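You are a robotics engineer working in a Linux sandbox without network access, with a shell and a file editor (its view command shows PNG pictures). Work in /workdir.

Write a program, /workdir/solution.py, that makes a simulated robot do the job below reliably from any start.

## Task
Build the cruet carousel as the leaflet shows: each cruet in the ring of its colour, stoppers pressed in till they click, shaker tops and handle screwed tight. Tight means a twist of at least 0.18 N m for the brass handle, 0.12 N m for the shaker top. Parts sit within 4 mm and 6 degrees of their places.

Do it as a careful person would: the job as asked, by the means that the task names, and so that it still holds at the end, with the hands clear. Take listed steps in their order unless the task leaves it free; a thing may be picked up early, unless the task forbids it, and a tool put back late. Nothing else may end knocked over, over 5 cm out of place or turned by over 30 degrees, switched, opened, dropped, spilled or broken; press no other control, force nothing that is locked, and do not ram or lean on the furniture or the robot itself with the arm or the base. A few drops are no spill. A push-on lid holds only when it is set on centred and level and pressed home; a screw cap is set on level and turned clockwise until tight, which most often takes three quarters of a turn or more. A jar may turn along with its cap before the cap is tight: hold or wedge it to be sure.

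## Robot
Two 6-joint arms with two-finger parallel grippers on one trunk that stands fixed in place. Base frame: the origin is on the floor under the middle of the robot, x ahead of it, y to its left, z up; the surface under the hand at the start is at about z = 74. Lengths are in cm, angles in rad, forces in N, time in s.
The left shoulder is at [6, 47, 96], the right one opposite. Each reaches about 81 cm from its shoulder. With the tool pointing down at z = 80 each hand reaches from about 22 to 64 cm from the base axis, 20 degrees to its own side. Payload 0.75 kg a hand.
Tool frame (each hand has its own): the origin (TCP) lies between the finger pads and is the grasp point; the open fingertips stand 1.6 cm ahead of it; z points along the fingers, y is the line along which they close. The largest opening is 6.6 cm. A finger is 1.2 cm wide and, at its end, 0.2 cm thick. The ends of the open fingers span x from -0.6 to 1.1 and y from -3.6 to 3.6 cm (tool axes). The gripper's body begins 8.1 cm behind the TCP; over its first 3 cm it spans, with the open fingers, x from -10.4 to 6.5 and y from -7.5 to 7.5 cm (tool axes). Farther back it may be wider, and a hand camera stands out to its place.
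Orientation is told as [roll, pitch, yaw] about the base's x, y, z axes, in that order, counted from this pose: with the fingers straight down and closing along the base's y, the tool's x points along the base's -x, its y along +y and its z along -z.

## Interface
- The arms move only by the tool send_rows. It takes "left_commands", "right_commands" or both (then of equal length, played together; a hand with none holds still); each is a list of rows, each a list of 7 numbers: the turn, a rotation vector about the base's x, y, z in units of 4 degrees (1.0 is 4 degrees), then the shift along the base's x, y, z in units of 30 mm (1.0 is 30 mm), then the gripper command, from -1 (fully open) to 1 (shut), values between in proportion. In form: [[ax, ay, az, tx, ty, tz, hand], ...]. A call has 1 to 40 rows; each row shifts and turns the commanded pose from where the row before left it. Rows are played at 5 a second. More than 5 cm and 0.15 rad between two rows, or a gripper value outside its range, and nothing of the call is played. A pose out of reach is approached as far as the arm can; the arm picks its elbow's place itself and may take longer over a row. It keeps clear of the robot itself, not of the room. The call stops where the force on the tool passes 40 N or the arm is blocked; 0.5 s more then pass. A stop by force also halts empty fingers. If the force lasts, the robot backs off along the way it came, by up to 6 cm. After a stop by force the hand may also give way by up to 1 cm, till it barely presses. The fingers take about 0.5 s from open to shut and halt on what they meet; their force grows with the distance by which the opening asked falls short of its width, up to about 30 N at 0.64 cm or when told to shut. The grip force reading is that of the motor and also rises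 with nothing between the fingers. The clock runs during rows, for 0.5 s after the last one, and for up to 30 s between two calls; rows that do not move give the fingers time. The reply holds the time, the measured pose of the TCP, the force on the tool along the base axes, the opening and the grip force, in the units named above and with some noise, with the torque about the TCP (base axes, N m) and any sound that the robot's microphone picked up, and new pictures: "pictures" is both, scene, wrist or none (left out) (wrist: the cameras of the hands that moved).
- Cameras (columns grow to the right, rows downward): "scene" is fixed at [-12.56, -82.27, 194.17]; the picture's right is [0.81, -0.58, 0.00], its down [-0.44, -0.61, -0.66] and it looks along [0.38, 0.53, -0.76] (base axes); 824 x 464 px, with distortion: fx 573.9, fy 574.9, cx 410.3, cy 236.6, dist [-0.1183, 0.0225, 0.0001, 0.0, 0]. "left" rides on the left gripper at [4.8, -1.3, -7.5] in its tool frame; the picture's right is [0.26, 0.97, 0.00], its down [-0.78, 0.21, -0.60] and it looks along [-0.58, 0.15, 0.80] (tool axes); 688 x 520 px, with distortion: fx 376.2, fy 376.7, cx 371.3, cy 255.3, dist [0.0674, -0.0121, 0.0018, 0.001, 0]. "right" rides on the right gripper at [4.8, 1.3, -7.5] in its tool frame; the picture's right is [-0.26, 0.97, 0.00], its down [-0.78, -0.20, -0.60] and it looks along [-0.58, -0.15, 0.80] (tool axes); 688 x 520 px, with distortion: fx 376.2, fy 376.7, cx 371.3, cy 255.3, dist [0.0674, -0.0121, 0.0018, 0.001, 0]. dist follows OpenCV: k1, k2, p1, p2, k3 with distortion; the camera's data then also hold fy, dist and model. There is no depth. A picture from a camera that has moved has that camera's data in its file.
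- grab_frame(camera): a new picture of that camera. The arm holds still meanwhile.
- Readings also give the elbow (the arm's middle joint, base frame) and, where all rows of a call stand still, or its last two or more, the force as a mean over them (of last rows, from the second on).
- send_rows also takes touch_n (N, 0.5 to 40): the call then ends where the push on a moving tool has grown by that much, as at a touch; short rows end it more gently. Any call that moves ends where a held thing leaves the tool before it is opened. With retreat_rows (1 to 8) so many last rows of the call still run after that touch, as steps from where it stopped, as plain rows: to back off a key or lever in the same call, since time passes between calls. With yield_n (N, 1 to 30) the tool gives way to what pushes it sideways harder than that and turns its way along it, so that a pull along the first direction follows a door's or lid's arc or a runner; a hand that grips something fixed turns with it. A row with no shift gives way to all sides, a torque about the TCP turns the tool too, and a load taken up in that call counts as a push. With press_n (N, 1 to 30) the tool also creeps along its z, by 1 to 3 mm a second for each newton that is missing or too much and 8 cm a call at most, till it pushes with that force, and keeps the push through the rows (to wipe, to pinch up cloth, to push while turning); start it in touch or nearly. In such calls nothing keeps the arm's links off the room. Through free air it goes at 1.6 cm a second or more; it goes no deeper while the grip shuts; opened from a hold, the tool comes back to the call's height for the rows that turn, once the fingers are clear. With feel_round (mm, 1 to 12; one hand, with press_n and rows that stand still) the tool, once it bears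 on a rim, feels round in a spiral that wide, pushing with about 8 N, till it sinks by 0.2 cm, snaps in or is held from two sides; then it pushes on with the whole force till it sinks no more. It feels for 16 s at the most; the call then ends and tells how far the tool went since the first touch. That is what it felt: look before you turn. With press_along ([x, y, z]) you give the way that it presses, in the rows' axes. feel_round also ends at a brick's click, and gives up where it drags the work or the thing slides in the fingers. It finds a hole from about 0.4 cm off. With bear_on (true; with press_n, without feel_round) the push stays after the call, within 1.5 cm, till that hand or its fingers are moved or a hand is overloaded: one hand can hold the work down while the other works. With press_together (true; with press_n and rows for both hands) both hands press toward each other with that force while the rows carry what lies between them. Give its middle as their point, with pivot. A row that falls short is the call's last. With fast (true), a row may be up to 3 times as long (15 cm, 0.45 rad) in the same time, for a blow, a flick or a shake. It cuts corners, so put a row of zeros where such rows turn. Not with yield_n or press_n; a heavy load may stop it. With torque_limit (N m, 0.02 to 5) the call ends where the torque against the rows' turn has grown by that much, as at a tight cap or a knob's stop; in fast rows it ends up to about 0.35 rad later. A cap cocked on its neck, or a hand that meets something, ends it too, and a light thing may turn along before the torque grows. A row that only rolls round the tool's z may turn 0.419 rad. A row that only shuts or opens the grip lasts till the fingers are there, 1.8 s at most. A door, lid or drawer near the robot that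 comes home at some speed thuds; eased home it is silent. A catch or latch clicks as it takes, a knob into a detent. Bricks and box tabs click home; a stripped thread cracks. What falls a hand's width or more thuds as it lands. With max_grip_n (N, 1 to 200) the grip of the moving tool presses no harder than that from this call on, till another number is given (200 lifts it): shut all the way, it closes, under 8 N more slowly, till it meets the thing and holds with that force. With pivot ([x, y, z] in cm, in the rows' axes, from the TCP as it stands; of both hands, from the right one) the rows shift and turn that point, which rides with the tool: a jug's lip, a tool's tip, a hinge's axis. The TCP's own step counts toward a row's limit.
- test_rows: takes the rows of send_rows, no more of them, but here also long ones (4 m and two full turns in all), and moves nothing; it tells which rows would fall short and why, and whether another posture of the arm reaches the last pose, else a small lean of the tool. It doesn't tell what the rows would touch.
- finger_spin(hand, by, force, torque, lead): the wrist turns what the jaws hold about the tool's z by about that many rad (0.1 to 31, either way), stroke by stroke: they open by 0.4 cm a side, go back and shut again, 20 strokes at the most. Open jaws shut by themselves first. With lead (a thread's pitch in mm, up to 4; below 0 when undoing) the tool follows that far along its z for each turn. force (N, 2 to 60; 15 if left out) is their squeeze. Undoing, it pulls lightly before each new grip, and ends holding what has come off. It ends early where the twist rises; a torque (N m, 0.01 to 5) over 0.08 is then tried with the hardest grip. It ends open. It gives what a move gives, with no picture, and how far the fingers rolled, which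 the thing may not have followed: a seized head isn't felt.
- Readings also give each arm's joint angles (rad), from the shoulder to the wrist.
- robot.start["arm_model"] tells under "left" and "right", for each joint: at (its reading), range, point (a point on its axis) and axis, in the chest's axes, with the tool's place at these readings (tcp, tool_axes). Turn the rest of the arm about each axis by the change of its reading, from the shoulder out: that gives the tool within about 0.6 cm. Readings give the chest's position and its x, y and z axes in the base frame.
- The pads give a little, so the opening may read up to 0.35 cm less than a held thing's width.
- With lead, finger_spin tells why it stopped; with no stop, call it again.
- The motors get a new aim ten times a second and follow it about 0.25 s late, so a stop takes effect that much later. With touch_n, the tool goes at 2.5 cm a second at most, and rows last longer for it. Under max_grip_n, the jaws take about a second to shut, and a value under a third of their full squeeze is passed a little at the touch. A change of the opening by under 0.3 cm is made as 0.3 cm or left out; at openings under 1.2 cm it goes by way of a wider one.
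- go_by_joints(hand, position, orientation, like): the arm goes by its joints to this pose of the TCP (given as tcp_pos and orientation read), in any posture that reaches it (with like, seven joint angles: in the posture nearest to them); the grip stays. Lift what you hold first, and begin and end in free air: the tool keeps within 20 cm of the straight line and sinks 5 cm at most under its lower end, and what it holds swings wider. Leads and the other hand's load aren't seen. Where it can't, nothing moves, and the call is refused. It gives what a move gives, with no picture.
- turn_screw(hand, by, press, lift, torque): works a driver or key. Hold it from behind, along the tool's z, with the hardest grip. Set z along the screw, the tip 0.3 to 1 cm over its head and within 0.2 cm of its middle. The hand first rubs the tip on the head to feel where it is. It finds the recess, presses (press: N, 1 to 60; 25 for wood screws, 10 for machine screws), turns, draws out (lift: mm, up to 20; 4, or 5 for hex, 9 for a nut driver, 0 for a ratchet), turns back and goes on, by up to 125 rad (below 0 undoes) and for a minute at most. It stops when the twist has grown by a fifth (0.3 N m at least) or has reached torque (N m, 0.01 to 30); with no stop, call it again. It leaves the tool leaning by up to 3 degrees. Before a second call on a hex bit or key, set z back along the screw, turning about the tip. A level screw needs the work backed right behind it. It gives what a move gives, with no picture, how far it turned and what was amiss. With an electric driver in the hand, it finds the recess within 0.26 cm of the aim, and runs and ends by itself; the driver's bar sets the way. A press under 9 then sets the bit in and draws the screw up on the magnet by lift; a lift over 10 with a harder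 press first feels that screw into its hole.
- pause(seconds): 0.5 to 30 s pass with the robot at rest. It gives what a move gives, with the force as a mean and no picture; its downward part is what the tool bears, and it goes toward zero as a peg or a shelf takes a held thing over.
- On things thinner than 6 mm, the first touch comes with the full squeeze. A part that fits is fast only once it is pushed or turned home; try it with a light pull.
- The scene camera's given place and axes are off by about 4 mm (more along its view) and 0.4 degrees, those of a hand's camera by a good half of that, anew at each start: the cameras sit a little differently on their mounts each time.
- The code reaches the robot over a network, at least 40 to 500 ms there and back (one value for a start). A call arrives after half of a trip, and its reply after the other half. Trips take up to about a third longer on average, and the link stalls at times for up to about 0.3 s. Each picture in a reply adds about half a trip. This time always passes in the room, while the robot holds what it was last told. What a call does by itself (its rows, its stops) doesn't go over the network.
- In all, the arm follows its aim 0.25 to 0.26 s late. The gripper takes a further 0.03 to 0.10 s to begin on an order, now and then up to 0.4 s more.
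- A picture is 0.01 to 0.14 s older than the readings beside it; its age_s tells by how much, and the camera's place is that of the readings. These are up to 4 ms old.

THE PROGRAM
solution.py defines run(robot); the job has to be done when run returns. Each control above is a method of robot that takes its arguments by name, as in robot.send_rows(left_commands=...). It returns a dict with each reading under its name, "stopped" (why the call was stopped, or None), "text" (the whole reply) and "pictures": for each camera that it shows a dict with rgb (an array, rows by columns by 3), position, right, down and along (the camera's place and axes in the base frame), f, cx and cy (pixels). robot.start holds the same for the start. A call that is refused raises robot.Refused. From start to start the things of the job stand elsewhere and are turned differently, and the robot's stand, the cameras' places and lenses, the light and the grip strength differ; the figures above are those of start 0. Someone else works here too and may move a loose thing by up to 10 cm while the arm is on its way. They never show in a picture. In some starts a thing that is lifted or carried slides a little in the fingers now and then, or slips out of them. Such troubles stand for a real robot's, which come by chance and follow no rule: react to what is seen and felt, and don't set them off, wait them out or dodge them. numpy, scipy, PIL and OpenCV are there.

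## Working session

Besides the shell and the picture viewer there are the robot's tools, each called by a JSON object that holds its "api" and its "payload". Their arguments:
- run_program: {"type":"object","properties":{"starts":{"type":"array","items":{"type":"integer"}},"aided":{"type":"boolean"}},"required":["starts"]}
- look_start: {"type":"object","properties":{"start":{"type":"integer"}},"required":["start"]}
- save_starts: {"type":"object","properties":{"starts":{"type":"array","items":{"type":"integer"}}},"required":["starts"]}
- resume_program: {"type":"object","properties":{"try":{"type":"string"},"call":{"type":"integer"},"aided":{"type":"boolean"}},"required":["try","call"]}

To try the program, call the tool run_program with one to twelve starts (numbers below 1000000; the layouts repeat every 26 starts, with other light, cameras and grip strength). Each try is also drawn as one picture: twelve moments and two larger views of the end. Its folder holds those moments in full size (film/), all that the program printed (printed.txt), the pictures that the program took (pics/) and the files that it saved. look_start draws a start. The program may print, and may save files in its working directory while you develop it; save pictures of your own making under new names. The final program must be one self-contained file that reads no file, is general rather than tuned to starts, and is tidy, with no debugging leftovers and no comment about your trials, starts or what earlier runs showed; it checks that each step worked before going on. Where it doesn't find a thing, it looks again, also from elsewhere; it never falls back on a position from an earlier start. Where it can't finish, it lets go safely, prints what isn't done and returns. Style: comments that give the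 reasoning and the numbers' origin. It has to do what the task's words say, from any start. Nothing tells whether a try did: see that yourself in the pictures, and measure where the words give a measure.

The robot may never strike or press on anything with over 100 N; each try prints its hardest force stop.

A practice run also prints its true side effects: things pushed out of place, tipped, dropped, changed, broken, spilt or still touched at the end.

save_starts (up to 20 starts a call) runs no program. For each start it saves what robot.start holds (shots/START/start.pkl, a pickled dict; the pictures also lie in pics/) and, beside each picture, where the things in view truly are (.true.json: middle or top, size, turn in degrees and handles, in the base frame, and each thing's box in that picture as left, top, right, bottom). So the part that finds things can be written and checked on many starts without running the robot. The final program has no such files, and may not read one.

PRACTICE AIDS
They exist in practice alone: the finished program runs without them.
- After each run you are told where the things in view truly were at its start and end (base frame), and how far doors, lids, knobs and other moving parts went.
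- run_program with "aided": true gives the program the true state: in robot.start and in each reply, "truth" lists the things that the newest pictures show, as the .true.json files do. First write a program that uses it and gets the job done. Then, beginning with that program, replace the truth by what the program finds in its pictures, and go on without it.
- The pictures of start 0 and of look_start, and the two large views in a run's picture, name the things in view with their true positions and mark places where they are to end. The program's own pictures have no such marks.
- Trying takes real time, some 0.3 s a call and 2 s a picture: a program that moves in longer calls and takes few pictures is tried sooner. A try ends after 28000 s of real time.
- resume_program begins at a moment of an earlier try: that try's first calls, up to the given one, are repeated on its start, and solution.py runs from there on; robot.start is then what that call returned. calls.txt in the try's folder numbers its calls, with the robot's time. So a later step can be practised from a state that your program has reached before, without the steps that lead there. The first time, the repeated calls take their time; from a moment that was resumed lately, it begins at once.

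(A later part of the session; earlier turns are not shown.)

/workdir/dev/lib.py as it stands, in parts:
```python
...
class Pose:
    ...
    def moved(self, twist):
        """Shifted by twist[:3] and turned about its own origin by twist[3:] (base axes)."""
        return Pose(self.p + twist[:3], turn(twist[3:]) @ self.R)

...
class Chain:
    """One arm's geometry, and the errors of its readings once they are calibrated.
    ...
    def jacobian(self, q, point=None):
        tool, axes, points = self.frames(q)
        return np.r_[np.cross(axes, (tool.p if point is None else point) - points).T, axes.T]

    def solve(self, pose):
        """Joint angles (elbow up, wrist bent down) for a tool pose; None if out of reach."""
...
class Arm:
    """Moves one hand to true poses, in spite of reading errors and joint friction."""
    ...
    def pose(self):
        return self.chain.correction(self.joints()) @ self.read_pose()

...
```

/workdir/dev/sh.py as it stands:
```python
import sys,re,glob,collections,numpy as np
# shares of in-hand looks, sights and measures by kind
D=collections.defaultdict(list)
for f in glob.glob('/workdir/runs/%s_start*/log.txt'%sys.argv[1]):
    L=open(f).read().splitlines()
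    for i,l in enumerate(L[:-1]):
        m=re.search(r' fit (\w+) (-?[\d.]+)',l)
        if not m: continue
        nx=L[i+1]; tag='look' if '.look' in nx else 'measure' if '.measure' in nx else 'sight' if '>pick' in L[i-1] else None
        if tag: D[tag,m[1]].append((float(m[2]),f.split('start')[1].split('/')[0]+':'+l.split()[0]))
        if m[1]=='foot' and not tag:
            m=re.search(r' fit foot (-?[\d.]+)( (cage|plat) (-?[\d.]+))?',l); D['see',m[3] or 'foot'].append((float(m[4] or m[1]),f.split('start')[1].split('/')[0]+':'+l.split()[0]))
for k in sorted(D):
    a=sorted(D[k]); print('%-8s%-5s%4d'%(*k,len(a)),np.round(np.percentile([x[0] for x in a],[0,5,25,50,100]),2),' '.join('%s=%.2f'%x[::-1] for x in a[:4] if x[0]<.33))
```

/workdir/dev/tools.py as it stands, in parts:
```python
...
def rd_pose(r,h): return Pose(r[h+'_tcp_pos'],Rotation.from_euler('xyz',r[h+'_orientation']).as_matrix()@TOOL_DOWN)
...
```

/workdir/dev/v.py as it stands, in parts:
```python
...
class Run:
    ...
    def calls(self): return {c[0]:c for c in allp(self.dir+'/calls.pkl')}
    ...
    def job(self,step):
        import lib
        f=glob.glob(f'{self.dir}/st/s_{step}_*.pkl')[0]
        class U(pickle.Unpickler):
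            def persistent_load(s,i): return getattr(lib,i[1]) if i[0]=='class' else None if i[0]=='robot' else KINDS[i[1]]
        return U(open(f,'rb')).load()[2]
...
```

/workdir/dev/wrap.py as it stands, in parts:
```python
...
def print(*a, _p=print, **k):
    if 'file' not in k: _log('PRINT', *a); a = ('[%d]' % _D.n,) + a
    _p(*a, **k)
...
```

```bash
cd /workdir/runs; sed -n 26,215p 026_start19/log.txt | cut -c1-200 | grep -v -E "spot|  fit (soy|vine|chil)"
```

```text
  52   98.8 <take_stock None cpu 28
  52   98.8 == STEP 1 place the foot cpu 28 MB 273 min 3.3
  52   98.8 >drag [41.92 -0.5  74.  ]
  52   98.8  >hover_over R foot[58.66 -4.68 74.  ] [[58.74 -4.6  77.86]/0.60 [42.03 -0.47 77.86]/0.60] 2.80
  53  111.8   .watch L[55.14  9.7  88.57]/0.56
  56  115.4     fit foot 0.67 [-1.3 -0.8  0.7]
  56  115.4  <hover_over [-0.05 -0.    0.07] 
  57  119.9  .push R miss [-2.3 -0.4 -0.2] F [-5.6 -4.4  3.1] z 78.16
  58  121.1  .push R miss [-0.9  1.9  4. ] F [-5.1 -3.3  2.4] z 77.86
  59  122.3  .shut w 1.16 grip 33.5
  60  128.5  .push R miss [ 42.7 -34.8   4.5] F [18.   4.8 -6.6] z 77.86
  61  130.9  !! stopped in row 8 (right hand): the arm was blocked; the commanded pose is now the measured one
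  61  130.9  .push R miss [ 20.7 -16.8   4.8] F [-2.7  4.   1.3] z 77.86
  61  130.9  >let_go R
  64  136.9 == STEP 2 check cpu 28 MB 273 min 3.8
  64  136.9 >free_hand L
  64  136.9  >let_go L
  66  139.3 >free_hand R
  66  139.3  >let_go R
  68  141.8 >review
  68  141.8  >overview
  68  141.8   >park L
  75  155.5     fit foot 0.77 [ 0.  -0.3  0.9]
  75  155.5  <overview [v v v] 
  75  155.5 == STEP 3 mount a cage cpu 29 MB 273 min 4.1
  75  155.5 >mount cage[ 58.67 -39.51  74.5 ] seat[44.3  -2.31 75.55] plan(2.15 r 0.15)
  75  155.5  >pick cage[ 58.67 -39.51  74.5 ] plan(2.15 r 0.15)
  77  159.1     fit cage 0.84 [-0.1 -0.2  0. ]
  78  162.9   .push R miss [-2.7 -1.4  0.1] F [ 2.  -0.1  2.3] z 79.37
  79  164.3   .push R miss [-4.1 -0.5 -1.9] F [-8.8 -1.5  2.4] z 77.67
  80  165.6   .push R miss [-2.8 -0.8 -0.6] F [-9.5 -2.1  2.9] z 77.37
  81  167.3   .shut w 2.69 grip 32.8
  82  168.5  >insert R seat[44.3  -2.31 75.55] .
  83  171.9   .watch L[35.96 15.47 96.41]/0.55
  85  177.8   .approach R miss [2.1 0.9 2.2] F [ 0.  -1.4  0.9] z 86.99
  87  177.8     fit foot 0.66 [ 0.2 -0.3 -0.1]
  87  177.8     fit cage 0.67 foot 0.66 [ 0.  -0.2  0.1] [ 0.7 -1.   0.6]
  87  177.8   .look True hold [ 0.28 -0.02  2.79] tilt 1.1 w 2.69
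  88  180.9   .approach R miss [0.7 1.2 2.2] F [1.9 3.2 2.7] z 86.35
  89  182.5   .push R miss [-1.  -0.5 -2.1] F [1.9 1.6 2.2] z 85.50
  90  184.7   .push R miss [-1.4  0.7 -0.3] F [2.3 1.8 1. ] z 83.20
  91  187.7   .push R miss [-1.8  1.1  3.4] F [-0.1  0.9  5.8] z 78.15
  91  187.7  >let_go R
  96  193.4    fit foot 0.59 [-0.7 -0.3  1.2]
  96  193.4    fit cage 0.79 [-0.7 -0.5  1. ]
  96  193.4  .measure cage True off [-0.7 -0.5  0.4] tilt 0.0
  96  193.4 == STEP 4 mount a ball cpu 29 MB 273 min 5.0
  96  193.4 >mount ball[40.81 15.32 74.5 ] seat[40.18 -0.3  75.55] plan(1.95 l 0.00)
  96  193.4  >pick ball[40.81 15.32 74.5 ] plan(1.95 l 0.00)
  96  193.4   >park R
  99  203.9     fit ball 0.88 [0.3 0.4 0. ]
 100  207.8   .push L miss [-1.5 -2.7  0.2] F [ 0.8 -0.6  2.8] z 78.80
 101  209.3   .push L miss [-1.3 -2.   1.2] F [1.5 0.1 3.5] z 77.10
 102  210.5   .push L miss [-0.4 -1.6  1.4] F [-1.2  1.4  2.7] z 76.80
 103  212.3   .shut w 1.84 grip 19.4
 104  213.5  >insert L seat[40.18 -0.3  75.55] .
 105  218.2   .watch R[ 38.76 -20.13  89.87]/0.55
 107  224.0   .approach L miss [1.4 0.6 0.3] F [0.5 0.1 2.9] z 79.84
 109  224.0     fit foot 0.45 cage 0.59 [ 0.2 -0.1 -0.1]
 109  224.0     fit ball 1.06 foot 0.44 cage 0.62 [0.1 0.6 0.1] [-0. -0. -0.]
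 109  224.0   .look True hold [0.41 0.04 2.28] tilt 0.7 w 1.84
 110  227.2   .approach L miss [-0.3 -1.2  0.9] F [ 0.9 -0.9  2.4] z 79.14
 111  228.4   .push L miss [-0.9  0.8 -2. ] F [ 2.  -1.9  2.7] z 78.29
 112  229.4   .push L miss [-0.4 -0.1 -0.8] F [-7.8 11.3  1.7] z 78.19
 112  229.4  >let_go L
 117  233.6    fit foot 0.48 cage 0.54 [ 0.1  0.  -0. ]
 117  233.6    fit ball 0.95 [-0.2  0.2  0. ]
 117  233.6  .measure ball True off [-0.2  0.2  0. ] tilt 0.0
 117  233.6 == STEP 5 mount a ball cpu 31 MB 273 min 5.9
 117  233.6 >mount ball[40.82 19.95 74.5 ] seat[44.09  2.34 75.55] plan(1.91 l 0.15)
 117  233.6  >pick ball[40.82 19.95 74.5 ] plan(1.91 l 0.15)
 119  240.1     fit ball 0.84 [0.1 0.3 0. ]
 120  244.9   .push L miss [-1.1 -0.   2.9] F [0.8 0.1 2.2] z 78.42
 121  246.1   .push L miss [-0.8 -0.4  3.6] F [-1.5  1.5  2.2] z 77.22
 122  247.8   .push L miss [-0.5  0.1  3.4] F [-3.3  2.6  1.5] z 76.92
 123  249.5   .shut w 1.84 grip 19.5
 124  250.9  >insert L seat[44.09  2.34 75.55] .
 125  253.7   .watch R[ 37.64 -11.22  87.02]/0.53
 127  258.7   .approach L miss [ 0.6 -1.1  3.8] F [-2.6  2.2  2.2] z 80.26
 129  258.7     fit foot 0.50 cage 0.63 ball 0.89 [-0.3  0.3  0.2]
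 129  258.7     fit ball 0.92 foot 0.49 cage 0.67 ball 0.89 [-0.2  0.  -0. ] [-0.  -0.   0.1]
 129  258.7   .look True hold [ 0.54 -0.01  2.66] tilt 0.4 w 1.84
 130  261.7   .approach L miss [-0.3 -0.4 -1.4] F [-2.1  3.2  1.5] z 79.65
 131  262.9   .push L miss [-0.4 -0.9  1.9] F [ 0.4 -0.3  2. ] z 78.80
 132  263.9   .push L miss [-0.9  0.3 -0. ] F [ 1.6 -2.   1.6] z 78.70
 132  263.9  >let_go L
 137  267.7    fit foot 0.51 cage 0.62 ball 0.95 [-0.3  0.2  0.3]
 137  267.7    fit ball 0.93 [ 0.  -0.4  0. ]
 137  267.7  .measure ball True off [ 0.  -0.4  0. ] tilt 0.0
 137  267.7 == STEP 6 mount a ball cpu 33 MB 273 min 6.8
 137  267.7 >mount ball[40.82 24.55 74.5 ] seat[40.53 -4.77 75.55] plan(1.65 l 0.30)
 137  267.7  >pick ball[40.82 24.55 74.5 ] plan(1.65 l 0.30)
 139  274.5     fit ball 0.82 [0.3 0.3 0. ]
 140  279.3   .push L miss [-0.7  0.9  1.4] F [ 0.3 -1.2  2.9] z 78.51
 141  280.5   .push L miss [-0.8  1.5  1.7] F [-2.3  2.2  2.3] z 77.31
 142  281.7   .push L miss [-0.8  1.7  1.2] F [-1.9  1.6  2.8] z 77.01
 143  283.3   .shut w 1.84 grip 19.6
 144  284.5  >insert L seat[40.53 -4.77 75.55] .
 145  286.4   .watch R[ 34.05 -18.05  87.66]/0.55
 147  294.4   .approach L miss [ 1.   1.6 -1.7] F [-2.3  2.8  1.8] z 80.14
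 149  294.4     fit foot 0.42 cage 0.53 ball 0.94 ball 0.00 [-0.1 -0.2  0.1]
 149  294.4     fit ball 0.87 foot 0.38 cage 0.65 ball 0.92 ball 0.00 [-0.1 -0.1  0.8] [-0.2 -0.1  0.2]
 149  294.4   .look True hold [ 0.68 -0.01  2.42] tilt 0.2 w 1.84
 150  297.6   .approach L miss [0.2 0.  2. ] F [ 1.8 -1.4  2.1] z 79.43
 151  299.2   .push L miss [-0.9  1.3 -1.7] F [-4.1  5.9  2.1] z 78.58
 152  300.2   .push L miss [-0.3  0.8 -1.6] F [-6.4  9.   0.9] z 78.48
 152  300.2  >let_go L
 157  303.9    fit foot 0.40 cage 0.64 ball 0.89 ball 0.00 [0.1 0.3 0.5]
 157  303.9    fit ball 0.99 [-0.2 -0.4  0. ]
 157  303.9  .measure ball True off [-0.2 -0.4  0. ] tilt 0.0
 157  303.9 == STEP 7 mount a ball cpu 35 MB 273 min 7.7
 157  303.9 >bring_round seat[48.14  0.36 75.55] L
 157  303.9  >spin_stroke 1.64
 157  303.9  <spin_stroke stroke(1.42 r cage 1.64 [44.47 -2.21 78.42]/0.15) 
 157  303.9  >hover_over R cage[44.32 -2.21 75.55] [24] 4.40
 157  303.9   >park R
 159  315.1   .watch L[24.89 -0.99 91.05]/0.57
 162  320.0     fit foot 0.48 cage 0.63 ball 0.79 ball 0.86 ball 0.75 [-0.4  0.   1.3]
 162  320.0  <hover_over [-0.04 -0.15  0.13] 
 163  323.5  .push R miss [-1.7 -0.5 -1.9] F [2.3 2.7 1.8] z 80.42
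 164  325.0  .push R miss [ 0.5 -0.3 -1.6] F [-5.8 -6.8  1.4] z 78.72
 165  326.0  .push R miss [ 0.6 -0.5  0.9] F [-6.3 -7.6  4.2] z 78.42
 166  327.2  .shut w 2.69 grip 33.0
 167  333.0  >let_go R
 172  337.6    fit foot 0.46 cage 0.55 ball 0.75 ball 0.98 ball 0.49 [-0.2 -0.6  0.9]
 172  337.6 >mount ball[40.82 29.15 74.5 ] seat[42.37  1.81 75.64] plan(1.99 l 0.00)
 172  337.6  >pick ball[40.82 29.15 74.5 ] plan(1.99 l 0.00)
 174  343.0     fit ball 0.92 [ 0.1 -0.   0. ]
 175  347.3   .push L miss [-1.7  1.9 -0.1] F [ 1.3 -0.9  2.5] z 78.80
 176  348.8   .push L miss [-1.2  0.8 -0.3] F [-3.6  1.7  2.9] z 77.10
 177  350.0   .push L miss [-0.7  0.3  0.4] F [-0.9  1.7  2.7] z 76.80
 178  351.5   .shut w 1.84 grip 19.3
 179  352.7  >insert L seat[42.37  1.81 75.64] .
 180  357.4   .watch R[ 36.51 -11.47  87.87]/0.56
 182  363.5   .approach L miss [ 1.3 -1.2  0.7] F [-1.4  2.5  1.9] z 79.94
 184  363.5     fit foot 0.48 cage 0.61 ball 0.98 ball 0.84 ball 0.90 [0.3 0.2 0.2]
 184  363.5     fit ball 0.89 foot 0.47 cage 0.61 ball 0.98 ball 0.84 ball 0.87 [-0.4  0.1 -0.3] [0. 0. 0.]
 184  363.5   .look True hold [ 0.44 -0.02  2.33] tilt 0.7 w 1.84
 185  366.6   .approach L miss [ 0.2 -0.7 -0.4] F [ 1.8 -1.3  1.9] z 79.26
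 186  367.9   .push L miss [-1.8  0.3 -0.7] F [-2.4  1.9  2.3] z 78.41
 187  368.9   .push L miss [-1.1  1.1 -1.1] F [-3.5  4.3  0.9] z 78.31
 187  368.9  >let_go L
 192  372.7    fit foot 0.61 cage 0.64 ball 0.98 ball 0.72 ball 0.91 [-0.2  0.2  0.2]
 192  372.7    fit ball 1.03 [ 0.4 -0.4  0. ]
 192  372.7  .measure ball True off [ 0.4 -0.4  0. ] tilt 0.0
 192  372.7 == STEP 8 mount a ball cpu 38 MB 273 min 9.7
 192  372.7 >mount ball[44.91 34.53 74.5 ] seat[47.04  1.57 75.55] plan(1.89 l 0.15)
 192  372.7  >pick ball[44.91 34.53 74.5 ] plan(1.89 l 0.15)
 194  378.9     fit ball 0.85 [0.3 0.8 0. ]
 195  383.8   .push L miss [-0.7 -0.3  1. ] F [ 1.5 -0.3  2.9] z 78.42
 196  385.0   .push L miss [-1.   1.3  0.4] F [-2.4  0.7  2.3] z 77.22
 197  386.2   .push L miss [1.  0.6 2.7] F [-1.2  0.1  2.5] z 76.92
 198  387.9   .shut w 1.84 grip 19.6
 199  389.1  >insert L seat[47.04  1.57 75.55] .
 200  391.8   .watch R[ 44.47 -18.02  90.06]/0.55
 202  398.1   .approach L miss [ 1.6 -1.2  0.7] F [-4.2  5.6  1. ] z 80.05
 204  398.1     fit foot 0.61 cage 0.58 ball 0.83 ball 0.81 ball 0.90 ball 0.83 [-0.4  0.2  0.1]
 204  398.1     fit ball 0.83 foot 0.61 cage 0.62 ball 0.83 ball 0.81 ball 0.90 ball 0.83 [ 0.4 -0.  -0. ] [-0.1  0.   0.1]
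 204  398.1   .look True hold [0.53 0.03 2.45] tilt 0.5 w 1.84
 205  401.5   .approach L miss [ 1.5  1.3 -1.1] F [ 1.8 -2.5  2. ] z 79.43
 206  402.7   .push L miss [-1.6  1.8  0.3] F [-6.8  8.8  2.4] z 78.58
 207  403.7   .push L miss [-0.9  1.   1.1] F [-2.3  2.7  2.4] z 78.48
 207  403.7  >let_go L
 212  407.7    fit foot 0.61 cage 0.62 ball 0.84 ball 0.81 ball 0.91 ball 0.64 [-0.3 -0.   0.2]
 212  407.7    fit ball 0.87 [-0.4  0.4  0. ]
 212  407.7  .measure ball True off [-0.4  0.4  0. ] tilt 0.0
 212  407.7 == STEP 9 mount a ball cpu 39 MB 273 min 10.7
 212  407.7 >bring_round seat[49.01 -2.57 75.55] L
 212  407.7  >spin_stroke 2.32
 212  407.7  <spin_stroke stroke(2.09 r cage 2.32 [44.55 -2.27 78.42]/0.15) 
 212  407.7  >hover_over R cage[44.42 -2.2  75.55] [34] 4.40
 213  414.3   .watch L[30.76 11.21 91.75]/0.56
 216  421.2     fit foot 0.58 cage 0.68 ball 0.92 ball 0.86 ball 0.94 ball 0.88 ball 0.90 [-0.8  0.8  1.4]
 216  421.2  <hover_over [-0.08 -0.16  0.14] 
 217  425.0  .push R miss [-1.9 -2.9 -4.7] F [ 9.3 13.1 -1.2] z 80.42
 218  426.9  .push R miss [-0.8 -4.  -0.5] F [0.2 2.2 2. ] z 78.72
 219  428.2  .push R miss [-1.1 -4.5  0.8] F [-4.7 -7.3  2.5] z 78.42
 220  429.4  .shut w 2.65 grip 33.2
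 221  437.0  >let_go R
 226  442.2    fit foot 0.49 cage 0.61 ball 0.90 ball 0.01 ball 0.90 ball 0.85 ball 0.90 [ 0.1 -0.4  1.4]
 226  442.2 >mount ball[40.79 38.34 74.5 ] seat[41.31  1.11 75.7 ] plan(2.03 l 0.00)
 226  442.2  >pick ball[40.79 38.34 74.5 ] plan(2.03 l 0.00)
 228  446.3     fit ball 0.93 [0.1 0.5 0. ]
 229  450.2   .push L miss [1.5 0.4 1.1] F [ 1.1 -0.8  3.5] z 78.80
 230  451.7   .push L miss [0.3 0.2 1.3] F [ 0.8 -0.2  3.2] z 77.10
 231  452.9   .push L miss [0.7 0.2 1.1] F [ 1.4 -0.7  2.4] z 76.80
 232  454.6   .shut w 1.84 grip 19.6
 233  455.8  >insert L seat[41.31  1.11 75.7 ] .
 234  461.1   .watch R[31.49 -9.35 88.  ]/0.55
 236  467.8   .approach L miss [-0.6 -1.  -3.8] F [-8.1 10.9  1.3] z 80.00
```

```bash
cd /workdir/runs; for s in 0 5 9 10 19 20 24; do echo "--- $s"; awk '/>drag/{p=1} p{print} /STEP/{if(p&&c++>0)exit}' 026_start$s/log.txt | grep -E "drag|push|shut|!!|fit foot" | cut -c1-150; done
```

```text
--- 0
  52   92.3 >drag [33. -9. 74.]
  56  117.8     fit foot 0.71 [-0.2 -0.1  0.7]
  57  122.1  .push R miss [-1.3 -0.3 -0.5] F [1.1 1.3 1.6] z 77.90
  58  123.0  .push R miss [-1.5 -0.2  0. ] F [1.9 2.  2.8] z 77.60
  59  124.1  .shut w 1.15 grip 29.8
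  60  129.0  .push R miss [ 26.4 -16.8  -0.4] F [16.5  6.5 -5.9] z 77.60
  61  131.2  .push R miss [ 0.5 -1.5 -0.2] F [14.7  3.  -4.5] z 77.60
  75  153.4     fit foot 0.82 [-0.2 -0.   0.3]
--- 5
  52   87.3 >drag [42.36 -0.5  74.  ]
  56  111.1     fit foot 0.64 [-1.3  0.6  1.3]
  57  115.0  .push L miss [1.1 0.4 3.8] F [ 2.4 -1.7  2.9] z 78.15
  58  116.4  .push L miss [-0.4  0.7  0.8] F [-3.2  4.1  1.1] z 77.85
  59  117.4  .shut w 1.15 grip 33.2
  60  121.7  .push L miss [39.2 31.   2.2] F [18.2 -7.8 -7.2] z 77.85
  61  124.5  .push L miss [-7.4 -3.2  2.1] F [-0.7 14.5  0.1] z 77.85
  62  125.5  .push L miss [-6.8 -3.5  1.4] F [-6.3 18.6 12.3] z 77.85
  76  147.9     fit foot 0.76 [ 0.3 -0.3  0.3]
--- 9
  52  100.4 >drag [47.76 -4.5  74.  ]
  56  116.7     fit foot 0.65 [-1.2 -0.9  1.3]
  57  121.6  .push R miss [-0.6 -2.7  1.7] F [1.8 3.4 2.3] z 78.15
  58  122.8  .push R miss [-1.3 -2.   3.2] F [-1.2 -0.2  2.7] z 77.85
  59  124.2  .shut w 1.16 grip 32.9
  60  128.3  .push R miss [ 29.4 -27.9   2.9] F [17.6  8.  -6.3] z 77.85
  61  130.9  .push R miss [ 24.2 -25.6   2.8] F [  6.3 -13.2   2.6] z 77.85
  62  132.7  !! stopped in row 5 (right hand): the arm was blocked; the commanded pose is now the measured one
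  62  132.7  .push R miss [ 21.8 -24.4   3.2] F [-6.5 -4.6  2.7] z 77.85
  76  157.7     fit foot 0.77 [-0.6 -0.1  0.8]
--- 10
  52   80.8 >drag [38.6  4.5 74. ]
  56  109.9     fit foot 0.68 [-0.5  0.1  0.7]
  57  113.6  .push L miss [-2.4  3.3  3.7] F [ 1.8 -0.4  2.3] z 78.02
  58  115.0  .push L miss [-3.9  3.1  2.1] F [-8.6  8.4  1.4] z 77.72
  59  116.0  .shut w 1.17 grip 28.1
  60  120.7  .push L miss [32.8 27.7  2.5] F [16.4 -4.6 -5.1] z 77.72
  61  123.4  !! stopped in row 9 (left hand): the arm was blocked; the commanded pose is now the measured one
  61  123.4  .push L miss [23.6 20.9  2.9] F [ 2.2 -3.5  2.7] z 77.72
  75  143.9     fit foot 0.81 [-0.  -0.1  0.6]
--- 19
  52   98.8 >drag [41.92 -0.5  74.  ]
  56  115.4     fit foot 0.67 [-1.3 -0.8  0.7]
  57  119.9  .push R miss [-2.3 -0.4 -0.2] F [-5.6 -4.4  3.1] z 78.16
  58  121.1  .push R miss [-0.9  1.9  4. ] F [-5.1 -3.3  2.4] z 77.86
  59  122.3  .shut w 1.16 grip 33.5
  60  128.5  .push R miss [ 42.7 -34.8   4.5] F [18.   4.8 -6.6] z 77.86
  61  130.9  !! stopped in row 8 (right hand): the arm was blocked; the commanded pose is now the measured one
  61  130.9  .push R miss [ 20.7 -16.8   4.8] F [-2.7  4.   1.3] z 77.86
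  75  155.5     fit foot 0.77 [ 0.  -0.3  0.9]
--- 20
  52   88.8 >drag [ 38.4 -10.   74. ]
  56  126.8     fit foot 0.72 [-0.1  0.4  0.9]
  57  130.7  .push R miss [1.4 0.9 4.2] F [2.  1.1 2. ] z 77.90
  58  132.2  .push R miss [1.9 1.5 5. ] F [-3.7 -2.8  1.1] z 77.60
  59  133.2  .shut w 1.18 grip 31.7
  60  138.9  .push R miss [ 28.5 -19.6   5.5] F [17.7  4.4 -5.5] z 77.60
  61  141.3  .push R miss [ 21.6 -19.1   5.4] F [ 12.1 -11.1   6.3] z 77.60
  62  142.9  !! stopped in row 6 (right hand): the arm was blocked; the commanded pose is now the measured one
  62  142.9  .push R miss [ 22.1 -19.1   5.4] F [-0.2  0.4 -2.3] z 77.60
  76  163.8     fit foot 0.75 [-0.7 -0.3  0.5]
--- 24
  52   84.7 >drag [33.6 -0.5 74. ]
  56  107.7     fit foot 0.07 [ 0.   0.1 -0.1]
  56  107.7     fit foot 0.07 [-0.1  0.  -0.1]
  67  122.3     fit foot 0.05 [-0.  -0.1 -0.1]
  67  122.3     fit foot 0.07 [ 0.1  0.1 -0. ]
  83  149.1     fit foot 0.76 [ 0.7 -0.  -0.2]
```

```bash
cd /workdir/dev; cp ../src/*.py /tmp/ 2>/dev/null; cat > w7.py <<'E'
from v import *
for name,ns in [('026_start0',(59,60,61)),('026_start5',(59,60,61,62)),('026_start9',(59,60,61,62)),('026_start10',(59,60,61)),('026_start19',(59,60,61)),('026_start20',(59,60,61,62))]:
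    R=Run(name); C=R.calls()
    side='left' if 'left_commands' in C[ns[1]][2] else 'right'; ch=R.C[side]
    cmd=rd_pose(C[ns[0]][3],side)
    for n in ns[1:]:
        r=C[n][3]; rows=np.array(C[n][2][side+'_commands'])
        for w in rows: cmd=cmd.moved(np.r_[w[3:6]*3,np.radians(w[:3]*4)])
        q=np.array(r[side+'_joint angles'])[Chain.JOINTS]; qc=ch.solve(cmd); dq=qc-q
        J=ch.jacobian(q)[:3]; F=np.linalg.lstsq(J.T[:3]/100,(dq*Arm.STIFF)[:3],rcond=None)[0]
        print(name,n,side,'lead',cmd.p-rd_pose(r,side).p,'dq deg',np.degrees(dq),'F',F,r[side+'_wrist_force'],r['stopped'])
    T=[C[n][3]['truth'] for n in C if C[n][1]=='grab_frame' and C[n][3].get('truth')]
    S={}
    for t in T:
        for x in (t['things'] if isinstance(t,dict) else t):
            if 'tray' in x['name'] or 'foot' in x['name']: S.setdefault(x['name'],[]).append(tuple(x['centre']))
    print({k:list(dict.fromkeys(v))[:5] for k,v in S.items()})
    print([t.pose.p for t in R.job(1).bench.trays])
E
python w7.py
```

```text
026_start0 60 right lead [-2.5   1.91  1.17] dq deg [ 3.48 -1.84  0.76  0.91  0.13 -0.4 ] F [-20.29 -15.89  28.04] [16.5, 6.5, -5.9] None
026_start0 61 right lead [-2.65  2.12  1.19] dq deg [ 3.74 -1.5   0.14  1.27  0.3  -0.2 ] F [-13.06  -7.79  20.41] [14.7, 3.0, -4.5] None
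{'carousel foot': [(45.5, -11.8, 78.6), (32.8, -8.9, 78.6)]}
[array([44.2, 17. , 75.2]), array([ 45. , -41.2,  75.2])]
026_start5 60 left lead [-3.86 -3.22  1.05] dq deg [ 4.72 -1.36  0.54  0.16  0.37 -0.49] F [-20.71  14.39  17.21] [18.2, -7.8, -7.2] None
026_start5 61 left lead [-3.23 -2.8   0.29] dq deg [ 3.98  0.36 -1.16 -0.04  0.26  0.61] F [ 10.04 -21.89  -9.37] [-0.7, 14.5, 0.1] None
026_start5 62 left lead [-2.26 -2.07 -0.52] dq deg [ 2.91  0.99 -0.54 -0.15 -1.15  1.  ] F [  9.18 -18.48 -13.27] [-6.3, 18.6, 12.3] None
{'carousel foot': [(53.8, 1.1, 78.6), (42.5, -1.0, 78.6), (42.5, -1.1, 78.6), (42.2, -1.7, 78.6)]}
[array([53.6, 31.4, 75.2]), array([ 53.8, -26.8,  75.2])]
026_start9 60 right lead [-2.97  2.82  1.19] dq deg [ 3.74 -1.74  1.17  0.75 -0.02 -0.61] F [-31.73 -23.05  24.58] [17.6, 8.0, -6.3] None
026_start9 61 right lead [-5.71  5.18 -0.04] dq deg [ 7.11  0.09 -0.19  1.39  0.62 -0.38] F [-3.2   9.12 -1.84] [6.3, -13.2, 2.6] None
026_start9 62 right lead [-8.    7.55 -0.69] dq deg [10.29  1.59 -1.71  1.19  0.46 -0.11] F [ 24.45  40.7  -25.68] [-6.5, -4.6, 2.7] stopped in row 5 (right hand): the arm was blocked; the commanded pose is now the measured one
{'carousel foot': [(57.4, -5.2, 78.6), (50.5, -6.7, 78.6)]}
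[array([59.2, 21.4, 75.2]), array([ 59.2, -36.6,  75.2])]
026_start10 60 left lead [-3.53 -2.66  0.97] dq deg [ 4.48 -1.69  1.18  1.03 -0.01 -0.96] F [-27.5   21.44  25.96] [16.4, -4.6, -5.1] None
026_start10 61 left lead [-6.07 -4.51 -0.34] dq deg [ 7.7   0.58 -0.43  1.41  0.27 -0.46] F [ -0.31 -16.15  -9.07] [2.2, -3.5, 2.7] stopped in row 9 (left hand): the arm was blocked; the commanded pose is now the measured one
{'carousel foot': [(50.2, 7.5, 78.6), (41.2, 5.9, 78.6)]}
[array([50. , 36.6, 75.2]), array([ 49.8, -21.6,  75.2])]
026_start19 60 right lead [-4.32  3.67  1.01] dq deg [ 5.27 -1.51  0.87  1.25 -0.45 -0.9 ] F [-26.8  -18.5   21.23] [18.0, 4.8, -6.6] None
026_start19 61 right lead [-6.47  5.54  0.5 ] dq deg [ 7.45 -0.33 -0.82  3.06 -1.3  -3.29] F [-1.45 12.85 -0.48] [-2.7, 4.0, 1.3] stopped in row 8 (right hand): the arm was blocked; the commanded pose is now the measured one
{'carousel foot': [(59.0, -5.0, 78.6), (44.7, -2.6, 78.6), (44.8, -2.5, 78.6), (44.8, -2.6, 78.6), (44.7, -2.7, 78.6)]}
[array([54.2, 26.8, 75.2]), array([ 53.6, -31.6,  75.2])]
026_start20 60 right lead [-2.54  2.29  0.95] dq deg [ 3.59 -1.31  0.41  1.01  0.7  -0.25] F [-15.95  -8.19  18.33] [17.7, 4.4, -5.5] None
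026_start20 61 right lead [-5.1   3.75 -0.69] dq deg [ 6.58  0.7   0.41  2.    0.26 -0.21] F [-6.89  7.27 -6.61] [12.1, -11.1, 6.3] None
026_start20 62 right lead [-7.16  5.72 -1.23] dq deg [ 9.75  1.43  0.11  2.87 -1.08 -0.59] F [ -2.8   18.27 -17.25] [-0.2, 0.4, -2.3] stopped in row 6 (right hand): the arm was blocked; the commanded pose is now the measured one
{'carousel foot': [(53.3, -12.6, 78.6), (40.5, -11.8, 78.6), (40.5, -11.9, 78.6)]}
[array([50.2, 16.2, 75.2]), array([ 49.6, -41.4,  75.2])]
```

```bash
cd /workdir/runs; python - <<'E'
import re,glob,numpy as np,collections
np.set_printoptions(precision=1,suppress=True,linewidth=200)
D=collections.defaultdict(list)
for f in sorted(glob.glob('026_start*/log.txt')+glob.glob('025_start*/log.txt')):
    L=open(f).read().splitlines(); ctx=''
    for i,l in enumerate(L):
        m=re.search(r'>(pick|hover_over \w) (\w+)',l)
        if m: ctx=m[1][:4]+' '+m[2]
        if '.shut' in l and '.push' in L[i-1]:
            g=lambda s:np.array(re.search(r'miss \[(.*?)\]',s)[1].split(),float)
            D[ctx].append((g(L[i-1]),f[:-8]+':'+l.split()[0]))
A=np.array([x[0] for k in D for x in D[k]])
print(len(A),'z',np.percentile(A[:,2],[0,2,10,50,90,98,100]),'lat',np.percentile(np.hypot(A[:,0],A[:,1]),[50,90,98,100]))
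for k in sorted(D):
    a=np.array([x[0] for x in D[k]]); print(k,len(a),'z',np.percentile(a[:,2],[0,10,50,90,100]),'lat',np.percentile(np.hypot(a[:,0],a[:,1]),[50,100]))
E
grep -A26 -E "^ *19[0-9] .*>bring_round" 026_start20/log.txt | cut -c1-170 | head -40; sed -n '/STEP 3/,/STEP 4/p' 026_start0/log.txt | cut -c1-170; cd ../dev; python sh.py 026; python sh.py 025
```

```text
261 z [-8.6 -4.7 -2.2  0.1  3.1  4.9  5.7] lat [1.7 3.1 4.  5.2]
 6 z [-0.7  0.7  2.8  3.9  4.2] lat [1.5 3.5]
hove cage 10 z [-1.6 -0.7  0.9  2.3  4.1] lat [1.7 5.1]
hove foot 7 z [0.  0.2 2.1 4.4 5. ] lat [2.1 5. ]
pick ball 83 z [-1.8 -1.   0.4  2.5  4.5] lat [1.5 5.2]
pick cage 16 z [-0.9 -0.2  1.5  3.5  5.2] lat [1.5 3.9]
pick chilli 7 z [-2.6 -1.5 -0.5  0.9  1.2] lat [2.7 3.1]
pick collar 5 z [-1.  -0.9 -0.7  0.8  1.5] lat [1.7 2.4]
pick handle 46 z [-8.6 -4.7 -0.6  0.6  2. ] lat [2.1 4. ]
pick lid 3 z [-0.5 -0.2  1.2  2.   2.2] lat [0.6 1.2]
pick pepper 7 z [-0.5 -0.   0.6  1.6  2.4] lat [1.7 2.7]
pick platter 12 z [-1.9  0.5  3.2  5.3  5.7] lat [1.5 3.8]
pick salt 10 z [-3.  -2.4 -1.4 -0.   0.8] lat [2.2 3.8]
pick soy 8 z [-2.5 -2.5 -0.8  3.6  3.8] lat [2.2 3.7]
pick stopper 5 z [-1.  -0.6  0.7  2.2  3.2] lat [1.6 4.3]
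pick top 29 z [-3.9 -3.2 -1.4  1.9  5.4] lat [1.5 3. ]
pick vinegar 7 z [-6.8 -4.   0.8  1.4  1.8] lat [2.6 2.8]
  75  153.4 == STEP 3 mount a cage cpu 36 MB 296 min 4.7
  75  153.4 >mount cage[ 53.76 -48.72  74.5 ] seat[32.87 -8.68 75.55] plan(2.48 r 0.00)
  75  153.4  >pick cage[ 53.76 -48.72  74.5 ] plan(2.48 r 0.00)
  77  157.3     fit cage 0.75 [ 0.1 -0.2  0. ]
  78  160.7   .push R miss [-2.   0.1  1. ] F [0.9 0.1 1.6] z 79.25
  79  162.0   .push R miss [-0.8  0.4  1.7] F [-2.4  0.2  2.6] z 77.55
  80  163.1   .push R miss [1.2 0.1 3.4] F [1.2 0.4 2.4] z 77.25
  81  164.2   .shut w 2.74 grip 30.2
  82  165.3  >insert R seat[32.87 -8.68 75.55] .
  83  168.9   .watch L[28.39 10.58 96.35]/0.54
  84  171.1   !! stopped in row 6 (right hand): the held thing left the tool; the commanded pose is now the measured one
  85  172.2 PRINT Looking again, since the cage slipped out of the hand.
  85  172.2 == STEP 4 check cpu 37 MB 296 min 5.0
1098 1872.1 == STEP 30 check cpu 129 MB 305 min 54.2
1098 1872.1 >free_hand L
1098 1872.1  >let_go L
1100 1875.8 >free_hand R
1100 1875.8  >let_go R
1102 1878.0 >review
1102 1878.0  >overview
1108 1886.6     fit foot 0.14 cage 0.11 ball 0.01 ball -0.01 ball 0.11 ball -0.01 ball -0.03 ball 0.02 [ 0.2  0.1 -0. ]
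1108 1886.6     fit foot 0.15 cage 0.09 ball 0.01 ball -0.01 ball 0.01 ball -0.01 ball 0.05 ball -0.00 [-0.   0.1 -0.1]
1122 1908.6     fit foot 0.12 cage 0.11 ball 0.00 ball -0.00 ball 0.00 ball -0.02 ball -0.00 ball -0.01 [-0.1  0.1  0.1]
1122 1908.6     fit foot 0.15 cage 0.09 ball 0.00 ball 0.01 ball -0.02 ball -0.01 ball -0.00 ball 0.01 [ 0.1  0.1 -0.3]
1130 1922.2   >park R
1133 1928.3   >park L
1160 1973.3     fit foot 0.08 cage 0.07 ball -0.01 ball -0.00 ball -0.01 ball 0.00 ball -0.05 ball -0.08 [ 0.1  0.  -0.1]
1160 1973.3     fit foot 0.08 cage 0.09 ball -0.01 ball -0.03 ball -0.02 ball 0.00 ball 0.00 ball -0.04 [ 0.  -0.2  0.1]
1160 1973.3 PRINT Looking again, since the carousel can't be found.
1160 1973.3 == STEP 31 check cpu 134 MB 305 min 56.8
1160 1973.3 >free_hand L
1160 1973.3  >let_go L
1162 1977.1 >free_hand R
1162 1977.1  >let_go R
1164 1979.4 >review
1164 1979.4  >overview
1170 1987.6     fit foot 0.13 cage 0.12 ball 0.00 ball -0.01 ball 0.09 ball 0.00 ball -0.03 ball 0.02 [-0.1 -0.2 -0. ]
1170 1987.6     fit foot 0.14 cage 0.11 ball 0.00 ball -0.00 ball 0.01 ball 0.00 ball 0.13 ball -0.01 [ 0.2 -0.1 -0.2]
1178 2000.9   >park R
1185 2013.8     fit foot 0.11 cage 0.11 ball -0.06 ball 0.00 ball 0.00 ball -0.03 ball 0.01 ball 0.00 [-0.1  0.   0.2]
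1185 2013.8     fit foot 0.11 cage 0.11 ball -0.02 ball -0.02 ball -0.01 ball 0.00 ball -0.00 ball 0.00 [ 0.1  0.2 -0.1]
1186 2018.2 PRINT wrapper stop
1186 2018.2 == END cpu 138 MB 305 min 58.0
look    ball   39 [0.76 0.79 0.86 0.97 1.23] 
look    cage    7 [0.36 0.44 0.64 0.66 0.7 ] 
look    chil    2 [0.29 0.3  0.35 0.42 0.54] 1:156=0.29
look    hand    2 [0.44 0.44 0.46 0.48 0.52] 
look    pepp    2 [0.35 0.35 0.37 0.39 0.43] 
look    plat    7 [0.29 0.3  0.4  0.5  0.59] 24:273=0.29 10:259=0.31
look    salt    4 [0.35 0.35 0.37 0.42 0.48] 
look    soy     2 [0.29 0.3  0.32 0.36 0.42] 4:102=0.29
look    stop    2 [0.47 0.47 0.47 0.47 0.47] 
look    top     3 [0.35 0.37 0.44 0.54 0.64] 
look    vine    2 [0.32 0.32 0.34 0.36 0.4 ] 18:260=0.32
measure ball  161 [-0.02 -0.01  0.02  0.84  1.16] 9:192=-0.02 9:234=-0.02 20:152=-0.01 20:252=-0.01
measure cage    9 [0.1  0.1  0.44 0.73 0.79] 0:97=0.10 0:134=0.11
see     cage  646 [0.   0.08 0.1  0.11 0.75] 0:354=0.00 0:354=0.00 10:268=0.00 10:268=0.00
see     foot   36 [0.05 0.07 0.6  0.68 0.83] 24:67=0.05 24:56=0.07 24:56=0.07 24:67=0.07
sight   ball   44 [0.   0.   0.   0.68 1.07] 20:142=0.00 20:242=0.00 9:120=0.00 9:162=0.00
sight   cage   10 [0.06 0.3  0.64 0.7  0.86] 0:124=0.06
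sight   chil    3 [0.43 0.45 0.55 0.66 0.69] 
sight   hand    2 [0.39 0.4  0.44 0.5  0.6 ] 
sight   pepp    2 [0.5  0.5  0.51 0.52 0.55] 
sight   plat    4 [0.33 0.34 0.36 0.42 0.49] 
sight   salt    4 [0.35 0.4  0.57 0.69 0.75] 
sight   soy     2 [0.37 0.38 0.42 0.46 0.55] 
sight   stop    3 [0.   0.04 0.18 0.37 0.6 ] 1:108=0.00
sight   top     4 [0.2  0.21 0.26 0.36 0.56] 4:141=0.20 4:186=0.28
sight   vine    8 [0.19 0.19 0.2  0.2  0.58] 18:294=0.19 18:280=0.20 18:308=0.20 18:322=0.20
look    ball   52 [0.29 0.51 0.67 0.7  0.9 ] 1:162=0.29
look    cage    6 [0.29 0.3  0.34 0.39 0.5 ] 9:106=0.29
look    chil    3 [0.37 0.37 0.38 0.38 0.4 ] 
look    coll    5 [0.51 0.51 0.53 0.57 0.59] 
look    hand    5 [0.41 0.41 0.43 0.49 0.6 ] 
look    lid     3 [0.41 0.42 0.48 0.55 0.56] 
look    pepp    4 [0.27 0.28 0.32 0.34 0.36] 1:437=0.27
look    plat    6 [0.34 0.35 0.38 0.4  0.48] 
look    salt    6 [0.33 0.34 0.36 0.38 0.52] 
look    soy     4 [0.25 0.26 0.32 0.36 0.48] 1:457=0.25
look    stop    3 [0.51 0.52 0.54 0.58 0.62] 
look    top     1 [0.53 0.53 0.53 0.53 0.53] 
look    vine    4 [0.27 0.28 0.32 0.37 0.45] 24:510=0.27
measure ball   36 [0.02 0.5  0.65 0.68 0.79] 1:170=0.02
measure cage    6 [0.39 0.4  0.42 0.48 0.57] 
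measure chil    3 [0.47 0.47 0.49 0.51 0.55] 
measure coll    5 [0.56 0.57 0.59 0.65 0.69] 
measure hand   53 [0.18 0.23 0.47 0.51 0.62] 19:324=0.18 19:358=0.21 19:382=0.23 19:408=0.23
measure lid     3 [0.23 0.23 0.24 0.26 0.44] 0:551=0.23 1:579=0.26
measure pepp    4 [0.27 0.29 0.36 0.4  0.44] 3:412=0.27
measure plat    6 [0.25 0.27 0.34 0.4  0.44] 9:427=0.25 1:249=0.32
measure salt    4 [0.29 0.31 0.38 0.41 0.46] 24:439=0.29
measure soy     4 [0.28 0.29 0.35 0.42 0.59] 3:539=0.28
measure stop    5 [0.25 0.25 0.27 0.36 0.53] 3:596=0.25 1:634=0.27
measure top    29 [0.18 0.22 0.33 0.43 0.53] 1:744=0.18 1:685=0.21 1:844=0.23 1:1258=0.26
measure vine    4 [0.28 0.29 0.35 0.38 0.42] 3:505=0.28
see     cage  116 [0.   0.14 0.31 0.44 0.67] 0:260=0.00 19:245=0.00 1:249=0.00 24:245=0.00
see     foot   26 [0.17 0.2  0.38 0.48 0.69] 24:66=0.17 1:66=0.18 0:66=0.25
see     plat  170 [0.15 0.28 0.37 0.42 0.61] 3:374=0.15 1:844=0.22 19:324=0.25 19:350=0.25
sight   ball   33 [0.66 0.67 0.71 0.8  0.95] 
sight   cage    8 [0.04 0.21 0.6  0.7  0.86] 9:80=0.04
sight   chil    4 [0.28 0.3  0.36 0.45 0.53] 24:520=0.28
sight   coll    5 [0.64 0.64 0.65 0.65 0.66] 
sight   hand    5 [0.56 0.57 0.6  0.62 0.64] 
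sight   lid     2 [0.58 0.58 0.6  0.61 0.64] 
sight   pepp    2 [0.51 0.51 0.52 0.53 0.55] 
sight   plat    6 [0.32 0.36 0.49 0.51 0.57] 1:230=0.32
sight   salt    4 [0.59 0.59 0.61 0.62 0.66] 
sight   soy     3 [0.43 0.43 0.45 0.47 0.63] 
sight   stop    3 [0.55 0.56 0.6  0.64 0.68] 
sight   top     1 [0.58 0.58 0.58 0.58 0.58] 
sight   vine    5 [0.07 0.13 0.38 0.45 0.56] 1:524=0.07
```

```bash
cd /workdir/runs; awk '$1>=190 && $1<=222' 026_start20/log.txt | cut -c1-170; grep -h -A14 ">bring_round" 026_start{0,5,10,24}/log.txt | grep -E "spin_stroke s|push|shut|fit" | cut -c1-140 | head -50
```

```text
 190  365.0  .shut w 2.72 grip 32.4
 191  371.3  >let_go R
 196  375.2    fit foot 0.52 cage 0.66 ball 0.85 ball 0.80 ball 0.85 [-0.   0.   1.1]
 196  375.2  >spin_stroke -0.43
 196  375.2  <spin_stroke stroke(0.43 r cage -0.43 [ 40.87 -12.    78.41]/0.00) 
 196  375.2  >hover_over R cage[ 40.52 -12.    75.66] [7] 4.40
 196  375.2   .watch L[26.25 -8.89 87.86]/0.57
 199  380.8     fit foot 0.59 cage 0.61 ball 0.98 ball 0.97 ball 0.94 [-0.5 -0.1  1.3]
 199  380.8  <hover_over [0.03 0.07 0.02] 
 200  385.2  .push R miss [-2.4 -2.2 -8. ] F [1.9 1.  2.2] z 80.41
 201  386.6  .push R miss [-2.7 -2.9 -3.5] F [-1.5 -1.8  9.8] z 78.71
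 202  387.6  .push R miss [-2.6 -2.5 -0.6] F [-7.  -7.8 17. ] z 78.41
 203  389.2  .shut w 2.69 grip 31.6
 204  391.2  >let_go R
 209  395.6    fit foot 0.40 cage 0.09 ball -0.02 ball -0.00 ball -0.05 [-0.   0.1  0.6]
 209  395.6    fit foot 0.39 cage 0.10 ball 0.00 ball -0.07 ball -0.05 [-0.2  0.2  0.5]
 209  395.6 PRINT Looking again, since the carousel is not where it was.
 209  395.6 == STEP 10 check cpu 69 MB 299 min 11.8
 209  395.6 >free_hand L
 209  395.6  >let_go L
 211  399.0 >free_hand R
 211  399.0  >let_go R
 213  401.9 >review
 213  401.9  >overview
 213  401.9   >park L
 220  413.5     fit foot 0.66 cage 0.65 ball 0.86 ball 0.84 ball 0.81 [0.1 0.1 0.5]
 220  413.5  <overview [v v v] 
 220  413.5    fit ball 0.86 [0.6 0.2 0. ]
 220  413.5  .measure ball True off [0.6 0.2 0. ] tilt 0.0
 220  413.5    fit ball 0.84 [0.  0.6 0. ]
 220  413.5  .measure ball True off [0.  0.6 0. ] tilt 0.0
 220  413.5    fit ball 0.84 [0.3 0.5 0. ]
 220  413.5  .measure ball True off [0.3 0.5 0. ] tilt 0.0
 220  413.5 == STEP 11 mount a ball cpu 70 MB 299 min 12.3
 220  413.5 >mount ball[41.08 20.3  74.5 ] seat[37.37 -8.6  75.55] plan(1.70 l 0.30)
 220  413.5  >pick ball[41.08 20.3  74.5 ] plan(1.70 l 0.30)
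 222  417.3     fit ball 1.07 [0.2 0.3 0. ]
 230  402.4  <spin_stroke stroke(1.64 r cage -1.64 [33.23 -8.66 78.3 ]/0.00) 
 234  415.6     fit foot 0.48 cage 0.54 ball 0.87 ball 0.82 ball 0.72 [-0.1 -0.3  0.7]
 235  419.0  .push R miss [0.3 0.1 0.6] F [0.7 1.6 2.7] z 80.30
 236  420.4  .push R miss [ 1.6 -1.4  0.8] F [1.2 1.2 2.7] z 78.60
 237  421.5  .push R miss [-0.1 -1.5  1. ] F [0.3 0.2 2.4] z 78.30
 238  423.1  .shut w 2.63 grip 29.5
 244  432.9    fit foot 0.42 cage 0.65 ball 0.78 ball 0.68 ball 0.56 [ 0.1 -0.   0.8]
 286  506.7  <spin_stroke stroke(2.27 r cage -2.27 [33.17 -8.45 78.3 ]/0.00) 
 290  518.0     fit foot 0.47 cage 0.59 ball 0.94 ball 1.01 ball 0.95 ball 0.94 ball 0.88 [-0.3 -0.3  0.6]
 291  521.3  .push R miss [0.8 2.7 1.4] F [0.5 0.5 2.6] z 80.30
 292  522.7  .push R miss [0.2 2.  0.9] F [0.1 1.  3.3] z 78.60
 293  523.8  .push R miss [0.3 1.7 0.8] F [0.8 1.  2. ] z 78.30
 294  525.4  .shut w 2.69 grip 30.3
 300  536.5    fit foot 0.51 cage 0.62 ball 0.65 ball 0.00 ball 0.97 ball 1.04 ball 1.03 [0.2 0.4 0.9]
 158  272.9  <spin_stroke stroke(1.95 r cage -1.95 [41.9  -1.18 78.3 ]/0.00) 
 163  289.1     fit foot 0.56 cage 0.53 ball 0.99 ball 1.00 ball 0.86 [-0.3  0.3  0.3]
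 164  292.1  .push R miss [ 0.  -2.9  1.7] F [2.6 2.5 1.3] z 80.30
 165  293.5  .push R miss [ 0.2 -2.5  3.4] F [0.9 2.3 2. ] z 78.60
 166  295.0  .push R miss [ 0.5 -2.5  4.1] F [2.7 2.8 1.7] z 78.30
 167  296.0  .shut w 2.55 grip 33.3
 173  306.9    fit foot 0.59 cage 0.69 ball 0.00 ball 0.90 ball 0.86 [-0.1  0.3  0.9]
 213  371.7  <spin_stroke stroke(2.02 r cage -2.02 [41.89 -1.21 78.3 ]/0.00) 
 218  385.8     fit foot 0.46 cage 0.63 ball 0.93 ball 0.88 ball 0.95 ball 0.72 ball 1.02 [ 0.1  0.1 -0.3]
 219  388.8  .push R miss [-3.7 -4.7 -8.6] F [ 6.7  8.4 -1. ] z 80.30
 220  390.1  .push R miss [-1.  -0.5  4. ] F [-0.3 -1.2  1.8] z 78.60
 221  391.5  .push R miss [-3.5 -3.7  2.1] F [ -8.3 -10.    0.8] z 78.30
 222  393.0  .shut w 2.69 grip 32.7
 228  404.2    fit foot 0.60 cage 0.68 ball 0.97 ball 0.95 ball 0.99 ball 0.84 ball 0.91 [-0.2 -0.1  1.1]
 200  335.0  <spin_stroke stroke(3.09 l cage -3.09 [41.68  5.91 78.3 ]/0.00) 
 205  350.4     fit foot 0.53 cage 0.53 ball 0.69 ball 0.71 ball 0.75 ball 0.66 ball 0.70 [-0.5  0.1  1. ]
 206  353.3  .push L miss [ 1.   0.2 -3.4] F [ 0.3 -1.5  2.8] z 80.30
 207  354.6  .push L miss [ 1.1  1.6 -2.8] F [ 0.8 -0.5  2.4] z 78.60
 208  355.4  .push L miss [ 1.   1.  -1.6] F [-2.6  1.8  6.1] z 78.30
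 209  356.9  .shut w 2.69 grip 27.8
 216  370.7    fit foot 0.53 cage 0.58 ball 0.80 ball 0.00 ball 0.72 ball 0.66 ball 0.71 [0.5 0.2 0.8]
```

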